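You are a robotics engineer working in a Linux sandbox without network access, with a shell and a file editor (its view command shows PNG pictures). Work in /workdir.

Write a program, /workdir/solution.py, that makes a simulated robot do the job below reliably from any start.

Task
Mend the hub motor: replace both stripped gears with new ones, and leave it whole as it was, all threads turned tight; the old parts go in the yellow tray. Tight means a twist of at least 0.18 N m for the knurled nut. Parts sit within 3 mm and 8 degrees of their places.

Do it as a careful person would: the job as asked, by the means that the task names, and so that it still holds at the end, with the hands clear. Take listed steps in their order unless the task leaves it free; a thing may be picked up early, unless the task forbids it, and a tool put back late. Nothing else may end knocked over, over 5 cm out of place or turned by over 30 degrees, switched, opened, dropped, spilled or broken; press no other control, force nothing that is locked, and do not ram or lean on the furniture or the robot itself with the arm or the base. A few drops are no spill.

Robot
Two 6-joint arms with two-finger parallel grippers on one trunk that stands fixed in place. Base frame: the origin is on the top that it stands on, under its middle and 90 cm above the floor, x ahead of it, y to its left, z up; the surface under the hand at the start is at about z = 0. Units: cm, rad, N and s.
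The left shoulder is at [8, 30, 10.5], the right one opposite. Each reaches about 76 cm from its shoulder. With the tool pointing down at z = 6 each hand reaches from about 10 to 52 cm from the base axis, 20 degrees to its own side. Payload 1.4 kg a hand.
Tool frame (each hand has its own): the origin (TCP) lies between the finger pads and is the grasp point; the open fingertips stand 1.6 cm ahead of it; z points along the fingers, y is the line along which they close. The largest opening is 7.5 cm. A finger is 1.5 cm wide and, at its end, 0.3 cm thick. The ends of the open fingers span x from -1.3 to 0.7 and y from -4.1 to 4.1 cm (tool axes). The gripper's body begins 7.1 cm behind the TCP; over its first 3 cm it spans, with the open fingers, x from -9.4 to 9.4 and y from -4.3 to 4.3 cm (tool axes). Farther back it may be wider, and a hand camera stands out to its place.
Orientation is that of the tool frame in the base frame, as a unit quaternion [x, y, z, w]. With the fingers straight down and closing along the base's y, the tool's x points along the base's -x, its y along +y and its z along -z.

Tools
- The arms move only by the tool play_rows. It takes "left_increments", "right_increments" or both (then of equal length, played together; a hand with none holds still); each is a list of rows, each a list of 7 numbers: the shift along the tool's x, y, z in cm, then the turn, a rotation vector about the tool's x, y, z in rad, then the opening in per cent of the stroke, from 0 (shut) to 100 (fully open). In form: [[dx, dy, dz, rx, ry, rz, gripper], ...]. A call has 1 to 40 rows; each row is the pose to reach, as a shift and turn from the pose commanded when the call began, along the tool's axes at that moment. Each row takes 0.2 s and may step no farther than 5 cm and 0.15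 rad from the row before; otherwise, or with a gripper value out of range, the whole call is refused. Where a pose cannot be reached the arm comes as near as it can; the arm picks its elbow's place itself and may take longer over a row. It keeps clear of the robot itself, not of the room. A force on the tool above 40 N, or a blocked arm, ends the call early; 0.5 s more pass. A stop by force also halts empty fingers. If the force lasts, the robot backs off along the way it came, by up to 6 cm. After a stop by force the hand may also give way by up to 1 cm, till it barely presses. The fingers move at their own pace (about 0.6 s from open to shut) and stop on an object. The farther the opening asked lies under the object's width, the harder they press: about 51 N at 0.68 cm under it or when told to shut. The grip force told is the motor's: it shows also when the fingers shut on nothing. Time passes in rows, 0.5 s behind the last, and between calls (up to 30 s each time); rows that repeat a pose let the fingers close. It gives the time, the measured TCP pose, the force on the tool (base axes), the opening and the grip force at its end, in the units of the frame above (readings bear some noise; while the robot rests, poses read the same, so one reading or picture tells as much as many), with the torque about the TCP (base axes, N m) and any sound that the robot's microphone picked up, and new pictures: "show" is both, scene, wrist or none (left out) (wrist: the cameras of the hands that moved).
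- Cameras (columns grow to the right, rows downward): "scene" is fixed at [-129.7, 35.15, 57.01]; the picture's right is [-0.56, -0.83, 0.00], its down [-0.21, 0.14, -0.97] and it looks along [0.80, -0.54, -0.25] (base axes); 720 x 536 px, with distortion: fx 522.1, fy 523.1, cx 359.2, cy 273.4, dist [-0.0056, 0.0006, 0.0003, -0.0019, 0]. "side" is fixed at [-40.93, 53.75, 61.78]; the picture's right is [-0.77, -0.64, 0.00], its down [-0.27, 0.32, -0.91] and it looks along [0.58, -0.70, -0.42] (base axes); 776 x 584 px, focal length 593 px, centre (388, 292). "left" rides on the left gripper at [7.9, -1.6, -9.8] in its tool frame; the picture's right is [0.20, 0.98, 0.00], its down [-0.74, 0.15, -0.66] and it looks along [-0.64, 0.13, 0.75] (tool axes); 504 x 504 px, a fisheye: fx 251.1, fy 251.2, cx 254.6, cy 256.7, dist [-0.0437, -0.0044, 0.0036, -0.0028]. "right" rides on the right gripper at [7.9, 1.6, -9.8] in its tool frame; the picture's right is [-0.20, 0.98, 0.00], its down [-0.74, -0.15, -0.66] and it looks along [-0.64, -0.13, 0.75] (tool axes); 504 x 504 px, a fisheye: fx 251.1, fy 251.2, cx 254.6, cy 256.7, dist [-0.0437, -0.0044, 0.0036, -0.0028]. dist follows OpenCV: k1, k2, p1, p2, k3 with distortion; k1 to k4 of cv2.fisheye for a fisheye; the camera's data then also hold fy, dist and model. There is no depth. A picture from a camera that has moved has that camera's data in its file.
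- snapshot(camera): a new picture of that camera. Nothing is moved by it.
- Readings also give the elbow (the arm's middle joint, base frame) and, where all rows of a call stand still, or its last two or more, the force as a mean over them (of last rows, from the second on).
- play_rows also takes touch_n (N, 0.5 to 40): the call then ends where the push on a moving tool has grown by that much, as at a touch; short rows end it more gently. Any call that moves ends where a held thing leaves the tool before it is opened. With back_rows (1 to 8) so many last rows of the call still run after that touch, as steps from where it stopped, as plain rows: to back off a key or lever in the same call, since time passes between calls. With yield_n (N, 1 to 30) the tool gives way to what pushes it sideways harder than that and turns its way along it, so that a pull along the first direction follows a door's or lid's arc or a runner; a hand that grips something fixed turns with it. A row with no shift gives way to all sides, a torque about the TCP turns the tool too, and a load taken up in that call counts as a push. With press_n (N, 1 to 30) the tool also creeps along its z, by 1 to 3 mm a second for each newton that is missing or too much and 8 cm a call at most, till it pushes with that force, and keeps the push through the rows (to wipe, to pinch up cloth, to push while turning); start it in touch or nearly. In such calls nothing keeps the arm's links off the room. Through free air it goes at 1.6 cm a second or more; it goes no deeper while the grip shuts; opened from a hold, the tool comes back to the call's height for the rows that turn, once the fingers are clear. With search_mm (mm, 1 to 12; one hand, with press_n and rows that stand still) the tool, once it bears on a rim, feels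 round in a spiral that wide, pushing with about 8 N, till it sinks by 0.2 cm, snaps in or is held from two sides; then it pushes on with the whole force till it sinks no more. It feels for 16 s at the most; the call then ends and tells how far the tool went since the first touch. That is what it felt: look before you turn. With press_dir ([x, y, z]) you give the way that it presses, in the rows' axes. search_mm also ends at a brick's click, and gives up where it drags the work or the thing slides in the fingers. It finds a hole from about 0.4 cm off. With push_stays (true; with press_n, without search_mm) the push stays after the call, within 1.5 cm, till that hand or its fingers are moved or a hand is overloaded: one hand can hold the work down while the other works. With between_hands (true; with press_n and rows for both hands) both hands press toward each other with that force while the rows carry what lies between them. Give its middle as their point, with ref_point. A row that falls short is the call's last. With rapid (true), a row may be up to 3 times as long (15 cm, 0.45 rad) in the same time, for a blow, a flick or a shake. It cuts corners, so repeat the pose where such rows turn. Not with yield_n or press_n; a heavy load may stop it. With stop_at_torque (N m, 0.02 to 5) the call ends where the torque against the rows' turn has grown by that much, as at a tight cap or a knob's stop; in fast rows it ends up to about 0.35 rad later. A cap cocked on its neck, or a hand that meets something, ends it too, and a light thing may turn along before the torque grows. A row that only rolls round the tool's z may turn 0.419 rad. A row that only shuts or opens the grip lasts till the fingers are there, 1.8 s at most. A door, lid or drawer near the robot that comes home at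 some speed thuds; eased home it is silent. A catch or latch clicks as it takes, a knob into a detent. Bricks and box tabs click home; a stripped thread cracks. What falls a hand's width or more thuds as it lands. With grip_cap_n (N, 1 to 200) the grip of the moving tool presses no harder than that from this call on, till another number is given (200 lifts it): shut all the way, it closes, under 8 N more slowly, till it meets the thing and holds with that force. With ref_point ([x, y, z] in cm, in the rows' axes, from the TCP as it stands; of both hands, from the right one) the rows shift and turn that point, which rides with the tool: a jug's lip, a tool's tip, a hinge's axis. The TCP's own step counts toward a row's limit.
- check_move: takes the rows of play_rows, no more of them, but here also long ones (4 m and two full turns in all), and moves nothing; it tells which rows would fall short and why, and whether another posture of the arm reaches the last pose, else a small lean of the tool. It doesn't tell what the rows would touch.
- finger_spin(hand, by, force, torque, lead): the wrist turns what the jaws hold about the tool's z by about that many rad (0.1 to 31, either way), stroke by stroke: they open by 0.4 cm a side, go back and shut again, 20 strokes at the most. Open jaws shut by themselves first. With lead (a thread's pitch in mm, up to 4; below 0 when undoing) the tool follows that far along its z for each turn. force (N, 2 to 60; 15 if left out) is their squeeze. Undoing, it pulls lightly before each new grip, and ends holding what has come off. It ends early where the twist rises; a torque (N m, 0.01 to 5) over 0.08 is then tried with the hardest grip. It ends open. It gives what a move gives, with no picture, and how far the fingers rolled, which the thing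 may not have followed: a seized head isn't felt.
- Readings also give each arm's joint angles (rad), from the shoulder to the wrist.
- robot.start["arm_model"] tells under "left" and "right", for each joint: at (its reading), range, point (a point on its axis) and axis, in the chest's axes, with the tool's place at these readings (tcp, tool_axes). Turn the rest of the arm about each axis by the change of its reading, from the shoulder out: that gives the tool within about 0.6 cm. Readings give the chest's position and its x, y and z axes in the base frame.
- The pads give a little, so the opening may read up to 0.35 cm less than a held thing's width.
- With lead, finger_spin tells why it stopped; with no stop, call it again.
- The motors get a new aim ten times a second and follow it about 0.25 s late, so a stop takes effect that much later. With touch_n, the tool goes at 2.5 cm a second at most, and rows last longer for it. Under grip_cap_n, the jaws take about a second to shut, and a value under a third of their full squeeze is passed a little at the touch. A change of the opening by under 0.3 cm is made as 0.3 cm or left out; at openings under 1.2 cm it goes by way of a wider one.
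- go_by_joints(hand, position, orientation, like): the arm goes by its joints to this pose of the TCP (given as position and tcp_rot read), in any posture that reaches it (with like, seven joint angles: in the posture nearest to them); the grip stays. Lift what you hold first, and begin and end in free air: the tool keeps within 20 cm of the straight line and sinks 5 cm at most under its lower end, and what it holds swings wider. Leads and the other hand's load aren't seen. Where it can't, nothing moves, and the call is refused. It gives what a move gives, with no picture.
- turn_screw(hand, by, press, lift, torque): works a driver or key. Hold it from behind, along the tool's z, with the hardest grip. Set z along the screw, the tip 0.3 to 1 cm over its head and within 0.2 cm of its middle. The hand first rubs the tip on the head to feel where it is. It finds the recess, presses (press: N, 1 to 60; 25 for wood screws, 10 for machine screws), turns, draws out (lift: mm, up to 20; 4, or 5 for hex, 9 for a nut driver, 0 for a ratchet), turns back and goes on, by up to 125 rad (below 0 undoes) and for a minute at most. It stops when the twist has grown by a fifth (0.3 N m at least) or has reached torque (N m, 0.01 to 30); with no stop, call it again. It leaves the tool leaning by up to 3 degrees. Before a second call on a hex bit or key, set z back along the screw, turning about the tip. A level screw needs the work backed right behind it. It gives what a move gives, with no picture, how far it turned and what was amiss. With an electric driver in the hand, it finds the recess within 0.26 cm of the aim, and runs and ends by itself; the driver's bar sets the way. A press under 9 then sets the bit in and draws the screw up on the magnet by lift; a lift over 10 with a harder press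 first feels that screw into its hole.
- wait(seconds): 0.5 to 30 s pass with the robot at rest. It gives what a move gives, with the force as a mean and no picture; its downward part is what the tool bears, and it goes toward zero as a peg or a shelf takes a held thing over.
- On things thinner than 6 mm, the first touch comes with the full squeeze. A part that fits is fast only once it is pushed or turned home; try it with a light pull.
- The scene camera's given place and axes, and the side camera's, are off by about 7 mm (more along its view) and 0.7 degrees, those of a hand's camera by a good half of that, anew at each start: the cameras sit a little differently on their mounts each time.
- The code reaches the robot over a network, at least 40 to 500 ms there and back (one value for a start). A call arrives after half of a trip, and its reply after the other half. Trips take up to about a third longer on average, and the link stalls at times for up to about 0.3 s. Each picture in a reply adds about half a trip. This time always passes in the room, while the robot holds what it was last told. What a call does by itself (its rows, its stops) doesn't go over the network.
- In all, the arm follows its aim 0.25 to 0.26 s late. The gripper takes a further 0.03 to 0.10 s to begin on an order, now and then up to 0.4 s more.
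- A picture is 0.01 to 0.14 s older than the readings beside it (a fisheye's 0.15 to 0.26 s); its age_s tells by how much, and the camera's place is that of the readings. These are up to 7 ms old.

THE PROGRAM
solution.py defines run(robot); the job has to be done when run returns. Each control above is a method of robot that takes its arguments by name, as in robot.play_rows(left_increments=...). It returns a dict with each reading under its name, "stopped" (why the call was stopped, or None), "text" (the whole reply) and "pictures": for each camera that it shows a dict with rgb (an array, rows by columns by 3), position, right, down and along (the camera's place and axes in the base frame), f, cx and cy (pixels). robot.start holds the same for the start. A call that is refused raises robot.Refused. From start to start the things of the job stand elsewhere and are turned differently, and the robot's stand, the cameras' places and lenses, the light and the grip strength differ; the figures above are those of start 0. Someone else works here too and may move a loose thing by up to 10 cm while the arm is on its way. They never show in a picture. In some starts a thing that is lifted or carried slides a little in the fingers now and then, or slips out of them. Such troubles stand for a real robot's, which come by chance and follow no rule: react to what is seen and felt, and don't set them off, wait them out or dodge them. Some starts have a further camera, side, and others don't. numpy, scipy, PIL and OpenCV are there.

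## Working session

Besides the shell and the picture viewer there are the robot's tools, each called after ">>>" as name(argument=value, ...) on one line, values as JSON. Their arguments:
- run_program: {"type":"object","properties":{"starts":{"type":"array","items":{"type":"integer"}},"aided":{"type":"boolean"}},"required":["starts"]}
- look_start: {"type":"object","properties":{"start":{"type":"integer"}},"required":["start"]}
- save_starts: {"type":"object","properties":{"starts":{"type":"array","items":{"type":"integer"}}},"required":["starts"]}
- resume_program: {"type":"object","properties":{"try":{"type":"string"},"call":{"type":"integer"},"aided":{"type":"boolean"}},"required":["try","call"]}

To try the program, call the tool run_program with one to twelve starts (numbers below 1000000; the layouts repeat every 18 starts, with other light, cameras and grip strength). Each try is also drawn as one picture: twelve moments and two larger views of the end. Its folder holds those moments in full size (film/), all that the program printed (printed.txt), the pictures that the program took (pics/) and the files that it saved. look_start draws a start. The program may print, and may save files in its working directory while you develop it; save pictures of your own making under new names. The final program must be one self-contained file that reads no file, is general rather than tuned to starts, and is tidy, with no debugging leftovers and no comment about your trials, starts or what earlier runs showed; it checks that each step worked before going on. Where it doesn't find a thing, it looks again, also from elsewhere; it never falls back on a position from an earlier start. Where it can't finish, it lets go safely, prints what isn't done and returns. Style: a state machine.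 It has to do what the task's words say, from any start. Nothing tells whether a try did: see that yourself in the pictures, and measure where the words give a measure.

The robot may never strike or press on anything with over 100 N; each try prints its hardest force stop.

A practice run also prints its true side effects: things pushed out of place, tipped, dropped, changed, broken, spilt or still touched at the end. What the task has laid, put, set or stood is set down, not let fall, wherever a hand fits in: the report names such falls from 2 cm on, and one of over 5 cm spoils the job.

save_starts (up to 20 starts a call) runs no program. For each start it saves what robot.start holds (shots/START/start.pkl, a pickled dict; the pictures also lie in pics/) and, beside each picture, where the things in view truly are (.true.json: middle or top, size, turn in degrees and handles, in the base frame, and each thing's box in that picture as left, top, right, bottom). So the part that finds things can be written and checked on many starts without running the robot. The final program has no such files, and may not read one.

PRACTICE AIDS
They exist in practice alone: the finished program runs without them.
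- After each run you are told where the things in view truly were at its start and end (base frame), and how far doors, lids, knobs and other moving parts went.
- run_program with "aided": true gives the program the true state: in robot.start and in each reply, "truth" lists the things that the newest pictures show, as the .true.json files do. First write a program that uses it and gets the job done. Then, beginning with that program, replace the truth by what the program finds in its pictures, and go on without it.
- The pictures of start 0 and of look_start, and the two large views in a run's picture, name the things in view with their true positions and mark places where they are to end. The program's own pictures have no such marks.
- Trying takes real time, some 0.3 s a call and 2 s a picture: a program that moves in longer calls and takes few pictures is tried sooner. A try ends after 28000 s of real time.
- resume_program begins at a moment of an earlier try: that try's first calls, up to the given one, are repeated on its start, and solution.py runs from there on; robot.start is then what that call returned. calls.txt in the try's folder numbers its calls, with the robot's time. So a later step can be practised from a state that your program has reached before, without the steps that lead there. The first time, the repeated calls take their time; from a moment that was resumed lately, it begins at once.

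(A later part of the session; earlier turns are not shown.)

```bash
cd /workdir/dev && ls -la . src && cat src/a_geometry.py src/b_camera.py
```

```text
.:
total 158260
drwxr-xr-x 3 agent agent      4096 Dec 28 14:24 .
drwxr-xr-x 7 agent agent      4096 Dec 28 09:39 ..
-rw-r--r-- 1 agent agent       467 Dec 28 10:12 build.py
-rw-r--r-- 1 agent agent      2803 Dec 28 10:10 devtools.py
-rw-r--r-- 1 agent agent       697 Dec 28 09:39 e1.py
-rw-r--r-- 1 agent agent      1151 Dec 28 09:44 e2.py
-rw-r--r-- 1 agent agent       654 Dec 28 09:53 e3.py
-rw-r--r-- 1 agent agent      1236 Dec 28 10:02 e4.py
-rw-r--r-- 1 agent agent      2932 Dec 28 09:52 edge.py
-rw-r--r-- 1 agent agent 161188054 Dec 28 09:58 f1.pkl
-rw-r--r-- 1 agent agent      1669 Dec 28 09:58 f1.py
-rw-r--r-- 1 agent agent       432 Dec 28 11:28 f10.py
-rw-r--r-- 1 agent agent      1362 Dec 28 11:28 f11.py
-rw-r--r-- 1 agent agent      1588 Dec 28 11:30 f12.py
-rw-r--r-- 1 agent agent       550 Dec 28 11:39 f13.py
-rw-r--r-- 1 agent agent      1036 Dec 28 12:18 f14.py
-rw-r--r-- 1 agent agent       280 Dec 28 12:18 f15.py
-rw-r--r-- 1 agent agent       105 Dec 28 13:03 f16.py
-rw-r--r-- 1 agent agent       371 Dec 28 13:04 f17.py
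-rw-r--r-- 1 agent agent       644 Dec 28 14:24 f18.py
-rw-r--r-- 1 agent agent       369 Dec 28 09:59 f2.py
-rw-r--r-- 1 agent agent      4095 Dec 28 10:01 f3.pkl
-rw-r--r-- 1 agent agent      4487 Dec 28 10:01 f3.py
-rw-r--r-- 1 agent agent       996 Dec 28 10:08 f4.py
-rw-r--r-- 1 agent agent      1224 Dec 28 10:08 f5.py
-rw-r--r-- 1 agent agent       732 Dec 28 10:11 f6.py
-rw-r--r-- 1 agent agent       518 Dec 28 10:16 f7.py
-rw-r--r-- 1 agent agent       713 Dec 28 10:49 f8.py
-rw-r--r-- 1 agent agent       273 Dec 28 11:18 f9.py
-rw-r--r-- 1 agent agent      1551 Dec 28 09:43 geo.py
-rw-r--r-- 1 agent agent      2257 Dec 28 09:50 kfit.py
-rw-r--r-- 1 agent agent      1397 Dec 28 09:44 kin.py
-rw-r--r-- 1 agent agent      2735 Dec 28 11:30 lib.py
-rw-r--r-- 1 agent agent      1670 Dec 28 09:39 lib0.py
-rw-r--r-- 1 agent agent      3161 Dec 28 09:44 lib1.py
-rw-r--r-- 1 agent agent      1866 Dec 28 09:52 m1.py
-rw-r--r-- 1 agent agent      1085 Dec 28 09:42 mont.py
-rw-r--r-- 1 agent agent      4374 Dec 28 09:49 sfm.py
-rw-r--r-- 1 agent agent    335472 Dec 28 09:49 sfm_003_start0.pkl
-rw-r--r-- 1 agent agent    302648 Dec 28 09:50 sfm_003_start3.pkl
drwxr-xr-x 2 agent agent      4096 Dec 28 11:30 src
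-rw-r--r-- 1 agent agent       704 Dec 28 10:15 v.py
-rw-r--r-- 1 agent agent       684 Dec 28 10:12 x1.py
-rw-r--r-- 1 agent agent      1932 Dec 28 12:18 x10.py
-rw-r--r-- 1 agent agent      1443 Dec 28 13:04 x11.py
-rw-r--r-- 1 agent agent      1569 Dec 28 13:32 x12.py
-rw-r--r-- 1 agent agent      1660 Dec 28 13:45 x13.py
-rw-r--r-- 1 agent agent      1423 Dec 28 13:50 x14.py
-rw-r--r-- 1 agent agent       796 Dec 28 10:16 x2.py
-rw-r--r-- 1 agent agent       884 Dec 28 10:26 x3.py
-rw-r--r-- 1 agent agent      2172 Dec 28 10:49 x4.py
-rw-r--r-- 1 agent agent      1732 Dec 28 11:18 x5.py
-rw-r--r-- 1 agent agent      1715 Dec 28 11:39 x6.py
-rw-r--r-- 1 agent agent      2209 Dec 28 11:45 x7.py
-rw-r--r-- 1 agent agent      1572 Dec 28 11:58 x8.py
-rw-r--r-- 1 agent agent      1556 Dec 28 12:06 x9.py
-rw-r--r-- 1 agent agent      2643 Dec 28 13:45 xlib.py

src:
total 56
drwxr-xr-x 2 agent agent 4096 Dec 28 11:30 .
drwxr-xr-x 3 agent agent 4096 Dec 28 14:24 ..
-rw-r--r-- 1 agent agent 2812 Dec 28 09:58 a_geometry.py
-rw-r--r-- 1 agent agent 5576 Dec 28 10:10 b_camera.py
-rw-r--r-- 1 agent agent 7839 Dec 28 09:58 c_map.py
-rw-r--r-- 1 agent agent 3543 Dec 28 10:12 d_chain.py
-rw-r--r-- 1 agent agent 6966 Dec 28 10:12 e_hand.py
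-rw-r--r-- 1 agent agent 8014 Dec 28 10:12 f_calibrate.py
-rw-r--r-- 1 agent agent 5136 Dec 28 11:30 g_shapes.py
import cv2
import numpy as np
from scipy.ndimage import gaussian_filter1d
from scipy.spatial.transform import Rotation

UP = np.array([0.0, 0.0, 1.0])
DEG = np.pi / 180


class Setback(Exception):
    """A step did not work; the state machine looks again and decides anew."""


class GiveUp(Exception):
    """The job cannot be finished."""


# ---------------------------------------------------------------- geometry

def turn(vector):
    return cv2.Rodrigues(np.asarray(vector, float))[0]


def turn_z(angle):
    return turn([0.0, 0.0, angle])


def turn_vector(matrix):
    return Rotation.from_matrix(matrix).as_rotvec()


def turn_between(a, b):
    """The shortest turn that takes the unit vector a to b."""
    axis = np.cross(a, b)
    return turn(axis * np.arctan2(norm(axis), a @ b) / (norm(axis) + 1e-12))


def norm(v):
    return np.linalg.norm(v, axis=-1)


def unit(v):
    return v / (norm(v)[..., None] + 1e-12)


def wrap(angle, period=2 * np.pi):
    return (angle + period / 2) % period - period / 2


def heading(angle):
    return np.stack([np.cos(angle), np.sin(angle), np.zeros_like(angle)], -1)


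def bearing(v):
    return np.arctan2(v[..., 1], v[..., 0])


def at_height(point, z):
    return np.array([point[0], point[1], z])


def orthonormal(matrix):
    u, _, v = np.linalg.svd(matrix)
    return u @ v


class Pose:
    """A frame: its origin p and its axes, the columns of R."""

    def __init__(self, p, R=None):
        self.p = np.array(p, float)
        self.R = np.eye(3) if R is None else R

    def __matmul__(self, other):
        return Pose(self.out(other.p), self.R @ other.R)

    def inverse(self):
        return Pose(-self.p @ self.R, self.R.T)

    def out(self, points):
        return np.asarray(points, float) @ self.R.T + self.p

    def into(self, points):
        return (np.asarray(points, float) - self.p) @ self.R

    def moved(self, shift, rotation=(0.0, 0.0, 0.0)):
        return Pose(self.p + shift, turn(rotation) @ self.R)

    def way_to(self, other):
        return np.r_[other.p - self.p, turn_vector(other.R @ self.R.T)]

    def towards(self, other, share):
        way = self.way_to(other) * share
        return self.moved(way[:3], way[3:])


def gauss_newton(residuals, x, steps=6, robust=None):
    """Least squares for x, which is counted in standard deviations of a prior at zero."""
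    x = np.array(x, float)
    for _ in range(steps):
        r = residuals(x)
        jacobian = np.stack([residuals(x + d) - r for d in np.eye(len(x)) * 1e-4], 1) / 1e-4
        weighted = jacobian.T / (1 + (r / robust) ** 2) if robust else jacobian.T
        step = np.linalg.solve(weighted @ jacobian + np.eye(len(x)), weighted @ r + x)
        x -= step
        if np.abs(jacobian @ step).max(initial=0) < 0.02:
            break
    return x


# ---------------------------------------------------------------- pictures

class View:
    """A picture of the hand's fisheye camera, with the camera's pose."""

    def __init__(self, picture):
        self.rgb = np.asarray(picture["rgb"], np.uint8)
        self.focal = np.array([picture["f"], picture.get("fy", picture["f"])])
        self.centre = np.array([picture["cx"], picture["cy"]])
        self.bend = np.array(picture["dist"][:4], float)
        axes = np.stack([picture["right"], picture["down"], picture["along"]], 1)
        self.told = Pose(picture["position"], orthonormal(axes))
        self.pose = self.told
        self.hidden = np.zeros(self.rgb.shape[:2], bool)

    def _stretch(self, angle):
        s, k = angle * angle, self.bend
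        return 1 + s * (k[0] + s * (k[1] + s * (k[2] + s * k[3])))

    def pixels(self, local):
        """Where points, given in the camera's frame, show."""
        off = np.hypot(local[..., 0], local[..., 1]) + 1e-12
        angle = np.minimum(np.arctan2(off, local[..., 2]), 1.4)
        return local[..., :2] * (angle * self._stretch(angle) / off)[..., None] * self.focal + self.centre

    def project(self, points):
        return self.pixels(self.pose.into(points))

    def slopes(self, local):
        """Derivatives of pixels() by the points."""
        return np.stack([self.pixels(local + d) - self.pixels(local - d) for d in np.eye(3) * 1e-3], -1) / 2e-3

    def local_rays(self, uv):
        flat = (np.asarray(uv, float) - self.centre) / self.focal
        angle = off = norm(flat)
        for _ in range(10):
            angle = off / self._stretch(np.minimum(angle, 1.4))
        return np.concatenate([unit(flat) * np.sin(angle)[..., None], np.cos(angle)[..., None]], -1)

    def rays(self, uv):
        return self.local_rays(uv) @ self.pose.R.T

    def on_level(self, uv, z):
        """Where the rays through these pixels meet the level z."""
        rays = self.rays(uv)
        return self.pose.p + rays * ((z - self.pose.p[2]) / np.minimum(rays[..., 2], -1e-3))[..., None]

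    def shows(self, uv):
        """Which pixels lie in the picture's circle and are not behind the gripper."""
        rows, columns = self.hidden.shape
        inside = norm(uv - self.centre) < 0.485 * columns
        inside &= (uv > 2).all(-1) & (uv < [columns - 3, rows - 3]).all(-1)
        index = np.where(inside[..., None], uv + 0.5, 0).astype(int)
        return inside & ~self.hidden[index[..., 1], index[..., 0]]

    def colours(self, uv, image=None):
        image = self.rgb.astype(np.float32) if image is None else image
        grid = np.asarray(uv, np.float32)
        flat = grid.reshape(-1, 2)
        spare = -len(flat) % 512
        rows = np.concatenate([flat, np.zeros((spare, 2), np.float32)]).reshape(-1, 512, 2)
        taken = cv2.remap(image, rows[..., 0], rows[..., 1], cv2.INTER_CUBIC)
        return taken.reshape(len(flat) + spare, -1)[:len(flat)].reshape(grid.shape[:-1] + image.shape[2:])


def find_edges(image, view, uv, normals, reach, sign):
    """The offset, along each normal, of the best edge near it. sign 1: the image falls along the normal."""
    offsets = np.arange(-reach - 2, reach + 2.01, 0.5)
    profile = view.colours(uv[:, None] + offsets[:, None] * normals[:, None], image)
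    slope = 2 * gaussian_filter1d(profile.reshape(len(uv), len(offsets), -1), 1.2, axis=1, order=1)
    strength = norm(slope) * (slope.sum(2) * sign[:, None] <= 0)
    nearness = np.exp(-0.5 * (offsets / (reach + 0.5)) ** 2)
    best = (strength * nearness)[:, 3:-3].argmax(1) + 3
    before, peak, after = (strength[np.arange(len(uv)), best + k] for k in (-1, 0, 1))
    found = (peak >= before) & (peak >= after) & (peak > 5)
    return offsets[best] + 0.25 * (before - after) / np.minimum(before - 2 * peak + after, -1e-6), found


def fit_outline(views, outline, spread, reaches, images=None, noise=0.5):
    """Fits the parameters of an outline to the edges in the views.

    outline(parameters, view) gives, in the camera's frame, points and the directions along and out of the
    outline at them, then which of them count and each edge's sign. spread is the parameters' prior, round zero.
    Returns the parameters, the share of the points that lie on an edge, and their number.
    """
    spread = np.asarray(spread, float)
    images = images or [view.rgb.astype(np.float32) for view in views]
    x = np.zeros(len(spread))
    for reach in reaches:
        seen, counted = [], 0
        for view, image in zip(views, images):
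            points, along, outward, counts, sign = outline(x * spread, view)
            uv = view.pixels(points)
            tangents = unit(view.pixels(points + 0.01 * along) - uv)
            normals = tangents[:, ::-1] * [1, -1]
            normals *= np.where(((view.pixels(points + 0.01 * outward) - uv) * normals).sum(1) < 0, -1, 1)[:, None]
            counts = counts & view.shows(uv)
            offset, found = find_edges(image, view, uv, normals, reach, sign)
            found &= counts
            counted += counts.sum()
            seen.append((view, found, (uv + normals * offset[:, None])[found], normals[found]))

        def residuals(x):
            return np.concatenate([((view.pixels(outline(x * spread, view)[0][found]) - uv) * normals).sum(1)
                                   for view, found, uv, normals in seen]) / noise

        x = gauss_newton(residuals, x, 3, max(0.6, reach / 4) / noise)
    on_edge = int((np.abs(residuals(x)) * noise < 0.9).sum())
    return x * spread, on_edge / max(counted, 1), on_edge
```

```bash
cd /workdir/dev && cat src/c_map.py src/d_chain.py src/e_hand.py
```

```text
# ---------------------------------------------------------------- a map of the room's features

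def features(view):
    """SIFT points of a view and their descriptors, scaled so that a dot product tells their likeness."""
    grey = cv2.cvtColor(view.rgb, cv2.COLOR_RGB2GRAY)
    sift = cv2.SIFT_create(contrastThreshold=0.022, enable_precise_upscale=True)
    keys, descriptors = sift.detectAndCompute(grey, None)
    if descriptors is None:
        return np.zeros((0, 2)), np.zeros((0, 128), np.float32)
    uv = np.array([key.pt for key in keys])
    keep = view.shows(uv) & (np.array([key.size for key in keys]) < 14)
    return uv[keep], np.sqrt(descriptors / descriptors.sum(1, keepdims=True))[keep]


def best_pairs(likeness, allowed, ratio):
    """Rows and columns that choose each other, clearly, among the allowed pairs."""
    score = np.where(allowed, likeness, 0)
    if min(score.shape) < 2:
        return np.zeros(0, int), np.zeros(0, int)
    columns = score.argmax(1)
    second, first = np.partition(score, -2, 1)[:, -2:].T
    rows = np.arange(len(columns))
    good = (score.argmax(0)[columns] == rows) & (first > 0.86) & (1 - first < ratio * (1 - second))
    return rows[good], columns[good]


def pose_slopes(view, pose, points):
    """Pixels of the points, and their derivatives by the points and by a shift and turn of the camera."""
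    local = pose.into(points)
    by_point = view.slopes(local) @ pose.R.T
    return view.pixels(local), by_point, np.concatenate([-by_point, np.cross(by_point, (points - pose.p)[:, None])], 2)


class FeatureMap:
    """Feature points in space, from a bundle adjustment that also corrects the poses of the given views."""

    def __init__(self, views):
        found = [features(view) for view in views]
        for gate, ratio, softness in ((0.05, 0.55, (4, 3, 2, 1.5, 1, 1, 0.7, 0.7)), (0.005, 0.7, (1, 0.7, 0.5, 0.5, 0.5))):
            self.points, owner, index, uv, descriptors = self._tracks(views, found, gate, ratio)
            for soft in softness:
                error, firmness = self._adjust(views, owner, index, uv, soft)
        good = (error < 1.0) & (np.bincount(index, error < 1.0)[index] >= 2)
        self.support = np.bincount(owner[good], minlength=len(views))
        self.index, self.descriptors = index[good], descriptors[good]
        self.covariance = 0.3 ** 2 * np.linalg.inv(firmness)

    @staticmethod
    def _tracks(views, found, gate, ratio):
        """Chains matching features through the views and gives each chain a first place."""
        rays = [view.rays(uv) for view, (uv, _) in zip(views, found)]
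        chains = {}
        for i, a in enumerate(views):
            for j, b in enumerate(views[:i]):
                base = b.pose.p - a.pose.p
                if norm(base) < 2:
                    continue
                allowed = np.abs(unit(np.cross(base, rays[i])) @ rays[j].T) < gate
                allowed &= (rays[i] @ unit(base))[:, None] > rays[j] @ unit(base) - gate
                for m, n in zip(*best_pairs(found[i][1] @ found[j][1].T, allowed, ratio)):
                    one, other = chains.get((i, m), {i: m}), chains.get((j, n), {j: n})
                    if not one.keys() & other.keys():
                        joined = {**one, **other}
                        chains.update({key: joined for key in joined.items()})
        depths = np.geomspace(8, 500, 60)
        points, sightings = [], []
        for chain in {id(chain): chain for chain in chains.values() if len(chain) >= 3}.values():
            eyes = np.array([views[i].pose.p for i in chain])
            towards = np.array([rays[i][m] for i, m in chain.items()])
            places = eyes[0] + depths[:, None] * towards[0]
            misfit = norm(unit(places[:, None] - eyes) - towards).mean(1)
            if misfit.min() < gate + 0.01:
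                sightings += [(i, len(points), m) for i, m in chain.items()]
                points.append(places[misfit.argmin()])
        if len(points) < 60:
            raise Setback("too few features to correct the arm's readings by")
        owner, index, _ = np.array(sightings).T
        return (np.array(points), owner, index, np.array([found[i][0][m] for i, _, m in sightings]),
                np.array([found[i][1][m] for i, _, m in sightings]))

    def _adjust(self, views, owner, index, uv, soft):
        """One robust step of the bundle adjustment."""
        n, m = len(views), len(self.points)
        cameras, camera_pull = np.zeros((n, 6, n, 6)), np.zeros((n, 6))
        firmness, point_pull = np.tile(np.eye(3) * 1e-6, (m, 1, 1)), np.zeros((m, 3))
        link, error = np.zeros((m, n, 6, 3)), np.zeros(len(uv))
        prior = np.array([0.1] * 3 + [1.0] * 3)
        for i, view in enumerate(views):
            mine = owner == i
            k = index[mine]
            pixels, by_point, by_pose = pose_slopes(view, view.pose, self.points[k])
            r = pixels - uv[mine]
            error[mine] = norm(r)
            w = 1 / (1 + (norm(r) / soft) ** 2)
            cameras[i, :, i] = np.einsum("k,kai,kaj->ij", w, by_pose, by_pose) + np.diag(prior)
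            camera_pull[i] = np.einsum("k,kai,ka->i", w, by_pose, r) + prior * view.told.way_to(view.pose)
            firmness[k] += np.einsum("k,kai,kaj->kij", w, by_point, by_point)
            point_pull[k] += np.einsum("k,kai,ka->ki", w, by_point, r)
            link[k, i] = np.einsum("k,kai,kaj->kij", w, by_pose, by_point)
        link = link.reshape(m, 6 * n, 3)
        loose = np.linalg.inv(firmness)
        gain = link @ loose
        reduced = cameras.reshape(6 * n, 6 * n) - np.tensordot(gain, link, ([0, 2], [0, 2]))
        step = -np.linalg.solve(reduced, camera_pull.ravel() - np.einsum("kij,kj->i", gain, point_pull))
        shift = -np.einsum("kij,kj->ki", loose, point_pull + step @ link)
        most = 0.3 * norm(self.points - views[0].pose.p)
        self.points += shift * np.minimum(1, most / (norm(shift) + 1e-9))[:, None]
        for view, way in zip(views, step.reshape(n, 6)):
            view.pose = view.pose.moved(way[:3], way[3:])
        return error, firmness

    def reframe(self, views, pivot, rotation, scale):
        """Turns and scales the map and its views about a point."""
        self.points = pivot + scale * (self.points - pivot) @ rotation.T
        self.covariance = rotation @ self.covariance @ rotation.T
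        for view in views:
            view.pose = Pose(pivot + scale * rotation @ (view.pose.p - pivot), rotation @ view.pose.R)

    def locate(self, view, spread):
        """Corrects view.pose, good to about spread (shifts, turns), by the map; tells how many points agreed."""
        uv, descriptors = features(view)
        expected = view.project(self.points)[self.index]
        near = np.abs(uv[:, None] - expected).max(2) < 10
        rows, columns = best_pairs(descriptors @ self.descriptors.T, near, 1.01)
        if len(rows) < 12:
            return 0
        uv, index = uv[rows], self.index[columns]
        pose, prior = view.pose, np.repeat(spread, 3) ** -2.0
        for soft in (12, 6, 3, 2, 2):
            pixels, by_point, by_pose = pose_slopes(view, pose, self.points[index])
            trust = np.linalg.inv(by_point @ self.covariance[index] @ by_point.transpose(0, 2, 1) + 0.3 ** 2 * np.eye(2))
            r = pixels - uv
            misfit = np.einsum("ka,kab,kb->k", r, trust, r)
            weighted = (trust @ by_pose) / (1 + misfit / soft ** 2)[:, None, None]
            way = -np.linalg.solve(np.einsum("kai,kaj->ij", weighted, by_pose) + np.diag(prior),
                                   np.einsum("kai,ka->i", weighted, r) + prior * view.pose.way_to(pose))
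            pose = pose.moved(way[:3], way[3:])
        agreed = int((misfit < 9).sum())
        if agreed >= 12:
            view.pose = pose
        return agreed


# ---------------------------------------------------------------- the arm's kinematics

JOINTS = [0, 1, 3, 4, 5, 6]
LINK_WEIGHTS = np.array([0.0, 13.7, 9.8, 4.4, 3.9, 6.9])


class Chain:
    """Kinematics as the motors read them, and a fitted model of where the tool truly is."""

    # The errors: each joint's offset, sag and slack, the base's shift and lean, the tool's shift.
    SPREAD = np.r_[[0.03] * 6, [0.0, 0.002, 0.003, 0.005, 0.012, 0.02], [0.0005] * 6, [1.5] * 3, [0.02] * 3, [0.1] * 3]
    USUAL = np.r_[[0.0] * 6, [0.0, 0.001, 0.002, 0.004, 0.011, 0.012], [-0.0026] + [-0.0003] * 5, [0.0] * 9]

    def __init__(self, start, side):
        model = start["arm_model"][side]
        chest = Pose(start["chest position"], orthonormal(np.array(start["chest axes"], float).T))
        self.rest = np.array(model["at"])[JOINTS]
        self.limits = np.array(model["range"])[JOINTS]
        self.pivots = chest.out(np.array(model["point"])[JOINTS])
        self.axes = unit(np.array(model["axis"])[JOINTS]) @ chest.R.T
        self.tool = chest @ Pose(model["tcp"], orthonormal(np.array(model["tool_axes"], float).T))
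        self.errors = self.USUAL.copy()

    def forward(self, q):
        """The tool's pose, and the joints' axes and pivots."""
        frame, axes, pivots = Pose(np.zeros(3)), [], []
        for axis, pivot, angle in zip(self.axes, self.pivots, q - self.rest):
            axes.append(frame.R @ axis)
            pivots.append(frame.out(pivot))
            rotation = turn(axis * angle)
            frame = frame @ Pose(pivot - rotation @ pivot, rotation)
        return frame @ self.tool, np.array(axes), np.array(pivots)

    def read(self, q):
        return self.forward(q)[0]

    def jacobian(self, q):
        pose, axes, pivots = self.forward(q)
        return np.vstack([np.cross(axes, pose.p - pivots).T, axes.T])

    def gravity(self, q):
        """Rough torques of the links' weights on the joints, in N m."""
        pose, axes, pivots = self.forward(q)
        middles = np.array([pivots[1], pivots[1:3].mean(0), pivots[2:4].mean(0), pivots[4], pivots[5], pose.out([0, 0, -10])])
        levers = np.cross(middles - pivots[:, None], -UP)
        return (np.einsum("jlk,jk->jl", levers, axes) * np.triu(np.ones((6, 6)))) @ LINK_WEIGHTS / 100

    def true(self, q, play, errors=None):
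        """Where the tool truly is; play tells for each joint (-1 to 1) which way it moved last."""
        e = self.errors if errors is None else errors
        pose = self.read(q + e[:6] + e[6:12] * self.gravity(q) + e[12:18] * play) @ Pose(e[24:])
        lean = turn(e[21:24])
        return Pose(self.pivots[0] + e[18:21] + lean @ (pose.p - self.pivots[0]), lean @ pose.R)

    def solve(self, goal, q, model):
        """Joint angles near q for which model(q) is the goal; at a joint's end the place wins over the turn."""
        low, high = self.limits[:, 0] + 0.012, self.limits[:, 1] - 0.012
        weight = np.repeat([1.0, 2.0], 3)
        for _ in range(30):
            jacobian, miss = self.jacobian(q) * weight[:, None], model(q).way_to(goal) * weight
            step = np.linalg.solve(jacobian.T @ jacobian + 1e-4 * np.eye(6), jacobian.T @ miss)
            jacobian *= ~((q <= low) & (step < 0) | (q >= high) & (step > 0))
            step = np.linalg.solve(jacobian.T @ jacobian + 1e-4 * np.eye(6), jacobian.T @ miss)
            q = np.clip(q + step * min(1, 0.4 / (np.abs(step).max() + 1e-9)), low, high)
            if np.abs(step).max() < 2e-4:
                break
        return q


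# ---------------------------------------------------------------- the hand

STROKE = 7.5
POINTING_DOWN = np.diag([-1.0, 1.0, -1.0])
FRICTION = np.array([0.003, 0.005, 0.004, 0.004, 0.003, 0.005])


class Hand:
    """The left hand. Its poses are true ones: the readings, corrected by the chain's model and the last picture."""

    def __init__(self, robot):
        self.robot = robot
        self.chain = Chain(robot.start, "left")
        self.q = np.array(robot.start["left_joint angles"])[JOINTS]
        self.play = np.zeros(6)
        self._note(robot.start)
        self.told_mount = self.mount = self.read.inverse() @ View(robot.start["pictures"]["left"]).told
        self.fix = np.zeros(6)
        self.map = None
        self.order = self.q
        self.opening = self.width
        self.in_step = False

    def _note(self, reply):
        q = np.array(reply["left_joint angles"])[JOINTS]
        self.read = Pose(reply["left_position"], Rotation.from_quat(reply["left_tcp_rot"]).as_matrix())
        miss = np.r_[self.read.p - self.chain.read(q).p, 0, 0, 0]
        q = q + 0.5 * np.linalg.lstsq(self.chain.jacobian(q), miss, rcond=1e-3)[0]
        self._track(q)
        self.width, self.squeeze = reply["left_width"], reply["left_grasp_force"]
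        self.force, self.torque = np.array(reply["left_force"]), np.array(reply["left_ft_torque"])
        self.stopped = reply.get("stopped")

    def _track(self, q):
        self.play = np.clip(self.play + (q - self.q) / 0.0026, -1, 1)
        self.q = q

    def _model(self, q, play=None):
        return self.chain.true(q, self.play if play is None else play).moved(self.fix[:3], self.fix[3:])

    @property
    def pose(self):
        return self._model(self.q)

    @property
    def aim(self):
        """The pose that the standing order asks for."""
        return self._model(self.order)

    @property
    def shoulder(self):
        return self.chain.pivots[0]

    def stance(self, point, lean=0.0, roll=0.0):
        """A pose that points down, leaning outward; at no roll the camera is on the shoulder's side."""
        facing = turn_z(bearing(np.asarray(point) - self.shoulder))
        return Pose(point, facing @ turn([0, -lean, 0]) @ turn_z(roll) @ POINTING_DOWN)

    def joints_for(self, goal):
        """The joint angles of a pose, or None where it is out of reach."""
        first = np.array([-bearing(goal.p - self.shoulder), 0.3, 1.4, 1.2, 1.57, 0.0])
        q = self.chain.solve(goal, first, self._model)
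        miss = self._model(q).way_to(goal)
        return q if norm(miss[:3]) < 0.05 and norm(miss[3:]) < 0.2 * DEG else None

    def play_orders(self, orders, opening=None, **options):
        """Plays a list of joint angles as rows."""
        self.opening = self.opening if opening is None else float(np.clip(opening, 0, STROKE))
        for first in range(0, len(orders), 40):
            part, origin = orders[first:first + 40], self.chain.read(self.order)
            ways = [origin.inverse() @ self.chain.read(q) for q in part]
            rows = [[*way.p.tolist(), *turn_vector(way.R).tolist(), 100 * self.opening / STROKE] for way in ways]
            reply = self.robot.play_rows(left_increments=rows, **options)
            if not reply["stopped"]:
                for q in part:
                    self._track(np.clip(self.q, q - FRICTION, q + FRICTION))
            self._note(reply)
            self.order = part[-1]
            dev.motion(self, reply)  # dev
            if self.stopped or any("out of reach" in key for key in reply):
                self.order, self.in_step = self.q, False
                return False
        return True

    def path(self, goals, pace):
        """Joint angles along straight lines through the goals; pace is the length of a row, in cm."""
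        q, here, orders = self.order, self.aim, []
        for goal in goals:
            way = here.way_to(goal)
            count = max(1, int(np.ceil(max(norm(way[:3]) / pace, norm(way[3:]) / min(0.13, 0.2 * pace)))))
            for k in range(1, count + 1):
                q = self.chain.solve(here.towards(goal, k / count), q, self._model)
                orders.append(q)
            here = goal
            if norm(self._model(q).p - goal.p) > 0.3:
                raise Setback("a pose is out of reach")
        return orders

    def move(self, *goals, pace=2.5, opening=None, rest=1, **options):
        """Goes through the goals; tells whether it got to the end without a stop."""
        orders = self.path(goals, pace)
        return self.play_orders(orders + orders[-1:] * rest, opening, **options)

    def resume(self):
        """Gives the arm a known order again after a stop. The hand has to be in free air."""
        if not self.in_step:
            pose, like = self.chain.read(self.q), np.insert(self.q, 2, 0.0)
            self.order, self.in_step = self.q, True
            self._note(self.robot.go_by_joints(hand="left", position=pose.p.tolist(), like=like.tolist(),
                                               orientation=Rotation.from_matrix(pose.R).as_quat().tolist()))

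    def settle(self, goal, within=0.04, tries=6):
        """Nudges the joints against their friction till the tool rests at the goal; tells how far off it is."""
        for _ in range(tries):
            if norm(self.pose.p - goal.p) < within and norm(self.pose.way_to(goal)[3:]) < 0.6 * DEG:
                break
            wanted = self.chain.solve(goal, self.q, self._model)
            for _ in range(2):
                play = np.clip(self.play + (wanted - self.q) / 0.0026, -1, 1)
                wanted = (wanted + self.chain.solve(goal, wanted, lambda q: self._model(q, play))) / 2
            change = wanted - self.q
            order = np.clip(self.order + change, wanted - 2 * FRICTION, wanted + 2 * FRICTION)
            self.play_orders([order] * 2)
        return norm(self.pose.p - goal.p)

    def grip(self, opening, cap=200):
        self.play_orders([self.order] * (6 if cap < 200 else 2), opening, grip_cap_n=cap)

    def look(self):
        """A new picture; where the map knows the surroundings, it also corrects the hand's pose."""
        view = View(self.robot.snapshot(camera="left")["pictures"]["left"])
        view.q = self.chain.solve(view.told @ self.told_mount.inverse(), self.q, self.chain.read)
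        view.play, view.width = self.play, self.width
        view.pose = self.chain.true(view.q, self.play) @ self.mount
        view.agreed = 0
        if self.map:
            view.hidden = gripper_shadow(view, self.mount)
            before = view.pose  # dev
            view.agreed = self.map.locate(view, (0.06, 0.002))
            dev.note("look", view.agreed, before.way_to(view.pose) * [10, 10, 10, 57, 57, 57])  # dev
            self.fix = self.chain.true(self.q, self.play).way_to(view.pose @ self.mount.inverse())
        view.tool = view.pose @ self.mount.inverse()
        dev.view(view)  # dev
        return view
```

```bash
cd /workdir/dev && cat src/f_calibrate.py src/g_shapes.py
```

```text
# ---------------------------------------------------------------- calibration

# A finger's outline as the camera sees it, in tool axes, y counted outward from the pad.
FINGER = np.array([[-3.26, 0.12, -1.69], [-1.81, 0.02, -0.06], [-0.49, 0.02, 1.40], [0.68, 0.02, 1.36],
                   [0.61, 0.28, 1.26], [0.64, 0.74, -1.39], [0.65, 1.53, -3.32]])
FINGER_ROOT = np.array([[-5.0, 0.0, -5.0], [-5.0, 0.0, -8.0], [0.9, 0.0, -7.2], [0.7, 2.3, -7.2], [0.7, 2.3, -5.0]])
TIP = 1.45


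def finger_outline(width):
    """Points on the outlines of both fingers, and the directions along and out of them."""
    points, along, outward = [], [], []
    for side in (-1, 1):
        corners = (FINGER + [0, width / 2, 0]) * [1, side, 1]
        for k, count in enumerate((8, 4, 3, 1, 8, 8)):
            edge = corners[k + 1] - corners[k]
            points += [corners[k] + edge * (n + 1) / (count + 1) for n in range(count)]
            along += [unit(edge)] * count
            outward += [[0.8, 0, 0.6] if k == 3 else [0, side * np.sign(k - 3), 0]] * count
    return np.array(points), np.array(along), np.array(outward, float)


def gripper_shadow(view, mount, margin=3):
    """The pixels that the gripper covers."""
    shadow = np.zeros(view.rgb.shape[:2], np.uint8)
    for side in (-1, 1):
        corners = (np.r_[FINGER, FINGER_ROOT] + [0, view.width / 2, 0]) * [1, side, 1]
        for piece in (corners[1:6], corners[[0, 1, 5, 6]], corners[[0, 6, 7, 8, 9, 10, 11]]):
            cv2.fillConvexPoly(shadow, cv2.convexHull(view.pixels(mount.into(piece)).round().astype(np.int32)), 1)
    for body in ([[x, y, z] for x in (-6, 0.6) for y in (-4.3, 0, 4.3) for z in (-7.2, -9.8)],
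                 [[x, y, z] for x in (-7, -2) for y in (-3, 3) for z in (-10, -20)]):
        cv2.fillConvexPoly(shadow, cv2.convexHull(view.pixels(mount.into(body)).round().astype(np.int32)), 1)
    return cv2.dilate(shadow, np.ones((2 * margin + 1,) * 2, np.uint8)) > 0


def mount_by_fingers(views, mount):
    """Shifts and rolls the camera's mount till the open fingers show where they are."""
    bright = np.percentile([view.rgb.max(2) for view in views], 75, axis=0)
    image = cv2.GaussianBlur(np.log(bright + 10).astype(np.float32), (0, 0), 1.5)
    view, steps = views[0], np.arange(-1.8, 1.81, 0.1)
    points, _, outward = finger_outline(view.width)
    shifts = np.stack(np.meshgrid(steps, steps, steps[::2]), -1).reshape(-1, 1, 3)
    outside, inside = (view.colours(view.pixels(mount.into(points + k * outward) - shifts), image) for k in (0.12, -0.12))
    mount = mount.moved(mount.R @ shifts[(outside - inside).mean(1).argmax(), 0])

    def outline(x, view):
        points, along, outward = finger_outline(view.width)
        moved = mount.moved(x[:3], [0, 0, x[3]])
        return moved.into(points), along @ moved.R, outward @ moved.R, np.ones(len(points), bool), -np.ones(len(points))

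    x, share, _ = fit_outline(views, outline, [0.5, 0.5, 0.5, 0.01], (4, 3, 2, 1.5))
    if share < 0.5:
        raise Setback("the fingers' outline was not found")
    return mount.moved(x[:3], [0, 0, x[3]])


def fit_chain(chain, views, mount):
    """Fits the chain's errors to the views' poses, and the mount's turn about the fingertips; gives the mount."""
    tips = Pose([0.3, 0.0, 1.0])
    spread = np.r_[chain.SPREAD, 0.007, 0.007]

    def parts(x):
        e = x * spread
        return chain.USUAL + e[:-2], tips.moved(0, [*e[-2:], 0]) @ tips.inverse() @ mount

    def residuals(x):
        errors, moved = parts(x)
        return np.ravel([(chain.true(view.q, view.play, errors) @ moved).way_to(view.pose) / np.repeat([0.025, 0.001], 3)
                         for view in views])

    x = gauss_newton(residuals, gauss_newton(residuals, 0 * spread, 3), 3, 3)
    dev.note("chain rms", residuals(x).reshape(-1, 6).std(0), "errors", np.degrees(parts(x)[0][:6]), "mount", (x * spread)[24:])  # dev
    if residuals(x).std() > 3:
        raise Setback("the pictures do not agree with the arm's readings")
    chain.errors, mount = parts(x)
    return mount


COVER_FACE = 5.42     # radius of the cover's flat top
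NUT_OVER_FACE = 2.9   # height of the nut's middle over it
FACE_HEIGHT = 9.2     # rough height of it over the bench


def blobs(mask, least):
    """The pixels (column, row) of each patch of the mask, largest first."""
    count, labels, stats, _ = cv2.connectedComponentsWithStats(mask.astype(np.uint8))
    return [np.argwhere(labels == k)[:, ::-1] for k in sorted(range(1, count), key=lambda k: -stats[k, 4])
            if stats[k, 4] >= least]


def fit_face(views, guess, spread, reaches):
    """Fits the rim of the cover's flat top: gives its shift, lean and growth, and the share of it that was seen."""
    angles = np.arange(60) * np.pi / 30

    def outline(x, view):
        axes = view.pose.R.T @ turn([x[3], x[4], 0])
        outward = heading(angles) @ axes.T
        points = view.pose.into(guess + x[:3]) + outward * COVER_FACE * (1 + x[5])
        return points, heading(angles + np.pi / 2) @ axes.T, outward, np.ones(60, bool), np.ones(60)

    return fit_outline(views, outline, spread, reaches)


def spot_motor(view):
    """The middle of the cover's top, found as a wide pale disc under a red nut; None if there is none."""
    r, g, b = np.moveaxis(cv2.GaussianBlur(view.rgb, (0, 0), 1).astype(float), 2, 0)
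    best, most = None, 36
    for patch in blobs((r > 1.9 * np.maximum(g, b)) & (r > 50), 120)[:8]:
        for height in (-1.5, 0, 1.5):
            nut = view.on_level(patch.mean(0), FACE_HEIGHT + NUT_OVER_FACE + height)
            area = len(patch) * (norm(nut - view.pose.p) / view.focal[0]) ** 2
            if 4 < area < 13:
                x, _, count = fit_face([view], nut - NUT_OVER_FACE * UP, [0.5, 0.5, 0.5, 0.04, 0.04, 0.001], (10, 7, 4, 3, 2))
                dev.note("motor?", nut, area, count, x[:3])  # dev
                if count > most and norm(x[:3]) < 3.5:
                    best, most = nut - NUT_OVER_FACE * UP + x[:3], count
    return best


def find_motor(hand):
    for swing in (-40, -15, -60, 15, 45, -30):
        hand.move(hand.stance(at_height(hand.shoulder + 32 * heading(swing * DEG), 22), 22 * DEG, 10 * DEG))
        face = spot_motor(hand.look())
        if face is not None:
            return face
    raise GiveUp("the motor was not found")


def calibrate(hand, face):
    """Looks at the motor from all round and corrects the hand's readings by it; gives the cover's top and the views."""
    tour = [((0, 0, 19), 14, -45), ((0, 0, 17.5), 11, 20), ((0, 0, 18.5), 12, 85), ((-4, -8, 17.5), 13, 40),
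            ((-8, 4, 18), 6, 30), ((-9, 12, 13), 0, 55), ((2, 16, 12), 0, -25), ((-5, 26, 12), 0, -45),
            ((-3, 32, 14), 5, 30), ((-4, 24, 14), 0, 5), ((-6, 15, 17), 25, -10), ((-5, 8, 17), 8, -20)]
    views = []
    for (x, y, z), lean, roll in tour:
        hand.move(hand.stance([face[0] + x, face[1] + y, z], lean * DEG, roll * DEG), rest=2)
        views.append(hand.look())
    mount = mount_by_fingers(views, hand.mount)
    for view in views:
        view.hidden = gripper_shadow(view, mount)
    room = FeatureMap(views)
    for view in views[1], views[0], views[2], views[4]:
        guess = spot_motor(view)
        if guess is not None:
            x, share, _ = fit_face(views, guess, [1, 1, 1, 0.03, 0.03, 0.01], (12, 8, 5, 3, 2, 2))
            dev.note("face", guess + x[:3], np.degrees(x[3:5]), x[5], share, "map", len(room.points), room.support)  # dev
            if share > 0.6:
                break
    else:
        raise Setback("the motor's cover could not be measured")
    face = guess + x[:3]
    room.reframe(views, face, turn([x[3], x[4], 0]).T, 1 / (1 + x[5]))
    for view in views:
        view.hidden = np.zeros_like(view.hidden)
    for _ in range(2):
        mount = fit_chain(hand.chain, views, mount_by_fingers(views, mount))
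    for view in views:
        view.hidden = gripper_shadow(view, mount)
    hand.mount, hand.map = mount, room
    return face, views


# ---------------------------------------------------------------- the parts' shapes

ALWAYS, NEAR, FAR = 0, 1, -1
PIN_CIRCLE = 3.0
PLANET_TEETH, RING_TEETH = 14, 38


def circle(radius, z, side=ALWAYS, sign=0, middle=(0, 0, 0), hollow=False):
    """Edge points, each as a row: place, direction along, direction out of the material, side, sign.

    side tells whether an edge counts always, or only where its wall faces the camera (NEAR) or not (FAR);
    sign is 1 where the material is brighter than what lies beside it, and 0 where it may be either.
    """
    count = int(np.clip(14 * radius + 8, 10, 60))
    angles = np.arange(count) * 2 * np.pi / count
    return np.c_[np.add(middle, radius * heading(angles) + z * UP), heading(angles + np.pi / 2),
                 heading(angles) * (-1 if hollow else 1), np.tile([side, sign], (count, 1))]


def flanks(count, first, root, tip, z, side):
    """Edge points on the flanks of teeth; root and tip are each a radius and half the tooth's width there."""
    rows = []
    for angle in first + np.arange(count) * 2 * np.pi / count:
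        for hand in (-1, 1):
            start, end = (turn_z(angle) @ [radius, hand * half, z] for radius, half in (root, tip))
            along = unit(end - start)
            outward = np.cross(UP, along) * hand * np.sign(tip[0] - root[0])
            rows += [[*(start + share * (end - start)), *along, *outward, side, 1] for share in (0.4, 0.7)]
    return np.array(rows)


class Shape:
    """A part as a stack of drums (radius, bottom, top) about its z axis, and the edges by which it is seen."""

    def __init__(self, drums, edges, period=None):
        self.drums, self.edges, self.period = np.array(drums, float), np.vstack(edges), period
        self.radius, self.height = self.drums[:, 0].max(), self.drums[:, 2].max()
        self.hub, self.shoulder = self.drums[-1, :2]

    def hides(self, points, eye):
        """Which points (in the part's frame) lie behind it for the eye."""
        way = eye - points
        hidden = np.zeros(len(points), bool)
        nearest = -(points[:, :2] * way[:, :2]).sum(1) / ((way[:, :2] ** 2).sum(1) + 1e-9)
        for radius, bottom, top in self.drums:
            ends = np.sort((np.array([bottom + 0.03, top - 0.03]) - points[:, 2:]) / (way[:, 2:] + 1e-9), 1)
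            share = np.clip(nearest, np.maximum(ends[:, 0], 0), ends[:, 1])
            hidden |= (ends[:, 1] > 0) & (norm((points + share[:, None] * way)[:, :2]) < radius - 0.05)
        return hidden

    def outline(self, pose, view, screens=()):
        """The part's edges for fit_outline; screens are (shape, pose) of things that may stand before it."""
        points, along, outward, (side, sign) = self.edges[:, :3], self.edges[:, 3:6], self.edges[:, 6:9], self.edges[:, 9:].T
        eye = pose.into(view.pose.p)
        facing = (outward * unit(eye - points)).sum(1)
        counts = np.select([side == NEAR, side == FAR], [facing > 0.15, facing < 0.05], True) & ~self.hides(points, eye)
        counts &= (eye[2] > points[:, 2]) | (facing > 0)
        for shape, place in screens:
            counts &= ~shape.hides(place.into(pose.out(points)), place.into(view.pose.p))
        seen = view.pose.inverse() @ pose
        return seen.out(points), along @ seen.R.T, outward @ seen.R.T, counts, sign

    def fit(self, views, pose, spread, reaches=(4, 3, 2, 1.5), axes=None, screens=()):
        """The pose that fits the pictures, and the share of the edges found. spread: shifts and turns in the axes."""
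        axes = np.eye(3) if axes is None else axes
        grip = Pose([0, 0, (self.shoulder + self.height) / 2])

        def placed(x):
            return (pose @ grip).moved(axes @ x[:3], axes @ x[3:]) @ grip.inverse()

        x, share, count = fit_outline(views, lambda x, view: self.outline(placed(x), view, screens), spread, reaches)
        return placed(x), share if count >= 12 else 0.0


PINS = PIN_CIRCLE * heading(np.arange(3) * 2 * np.pi / 3)
NUT = Shape([(1.45, 0, 1.06)], [circle(1.45, 1.06), circle(1.45, 0, NEAR), circle(0.6, 1.06, hollow=True)])
SPACER = Shape([(1.17, 0, 1.0)], [circle(1.15, 1.0), circle(1.17, 0, NEAR), circle(0.65, 1.0, hollow=True)])
COVER = Shape([(5.8, 0, 1.6), (COVER_FACE, 1.6, 2.4), (1.82, 2.4, 3.6)],
              [circle(COVER_FACE, 2.4), circle(5.8, 0, NEAR), circle(1.82, 3.62), circle(0.65, 3.62, hollow=True)])
RETAINER = Shape([(3.9, 0, 0.3), (1.22, 0.3, 1.3)],
                 [circle(3.9, 0.3, FAR), circle(3.9, 0, NEAR), circle(1.22, 1.3), circle(1.22, 0.3, NEAR),
                  circle(0.65, 1.3, hollow=True)] + [circle(0.42, 0.3, middle=pin, hollow=True) for pin in PINS],
                 2 * np.pi / 3)
GEAR = Shape([(1.45, 0, 1.0), (1.0, 1.0, 2.0)],
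             [circle(1.0, 2.0), circle(0.4, 2.0, sign=1, hollow=True), flanks(PLANET_TEETH, 0, (1.45, 0.22), (1.95, 0.07), 1.0, FAR)],
             2 * np.pi / PLANET_TEETH)
AXLE = Shape([(0.7, 6.4, 12.9)], [circle(0.55, 12.85)])
SHELL = Shape([(6.2, 1.6, 5.4)],
              [circle(5.8, 6.8, FAR), circle(5.1, 6.8, hollow=True), flanks(RING_TEETH, 0, (5.05, 0.22), (4.5, 0.08), 6.4, ALWAYS)])
```

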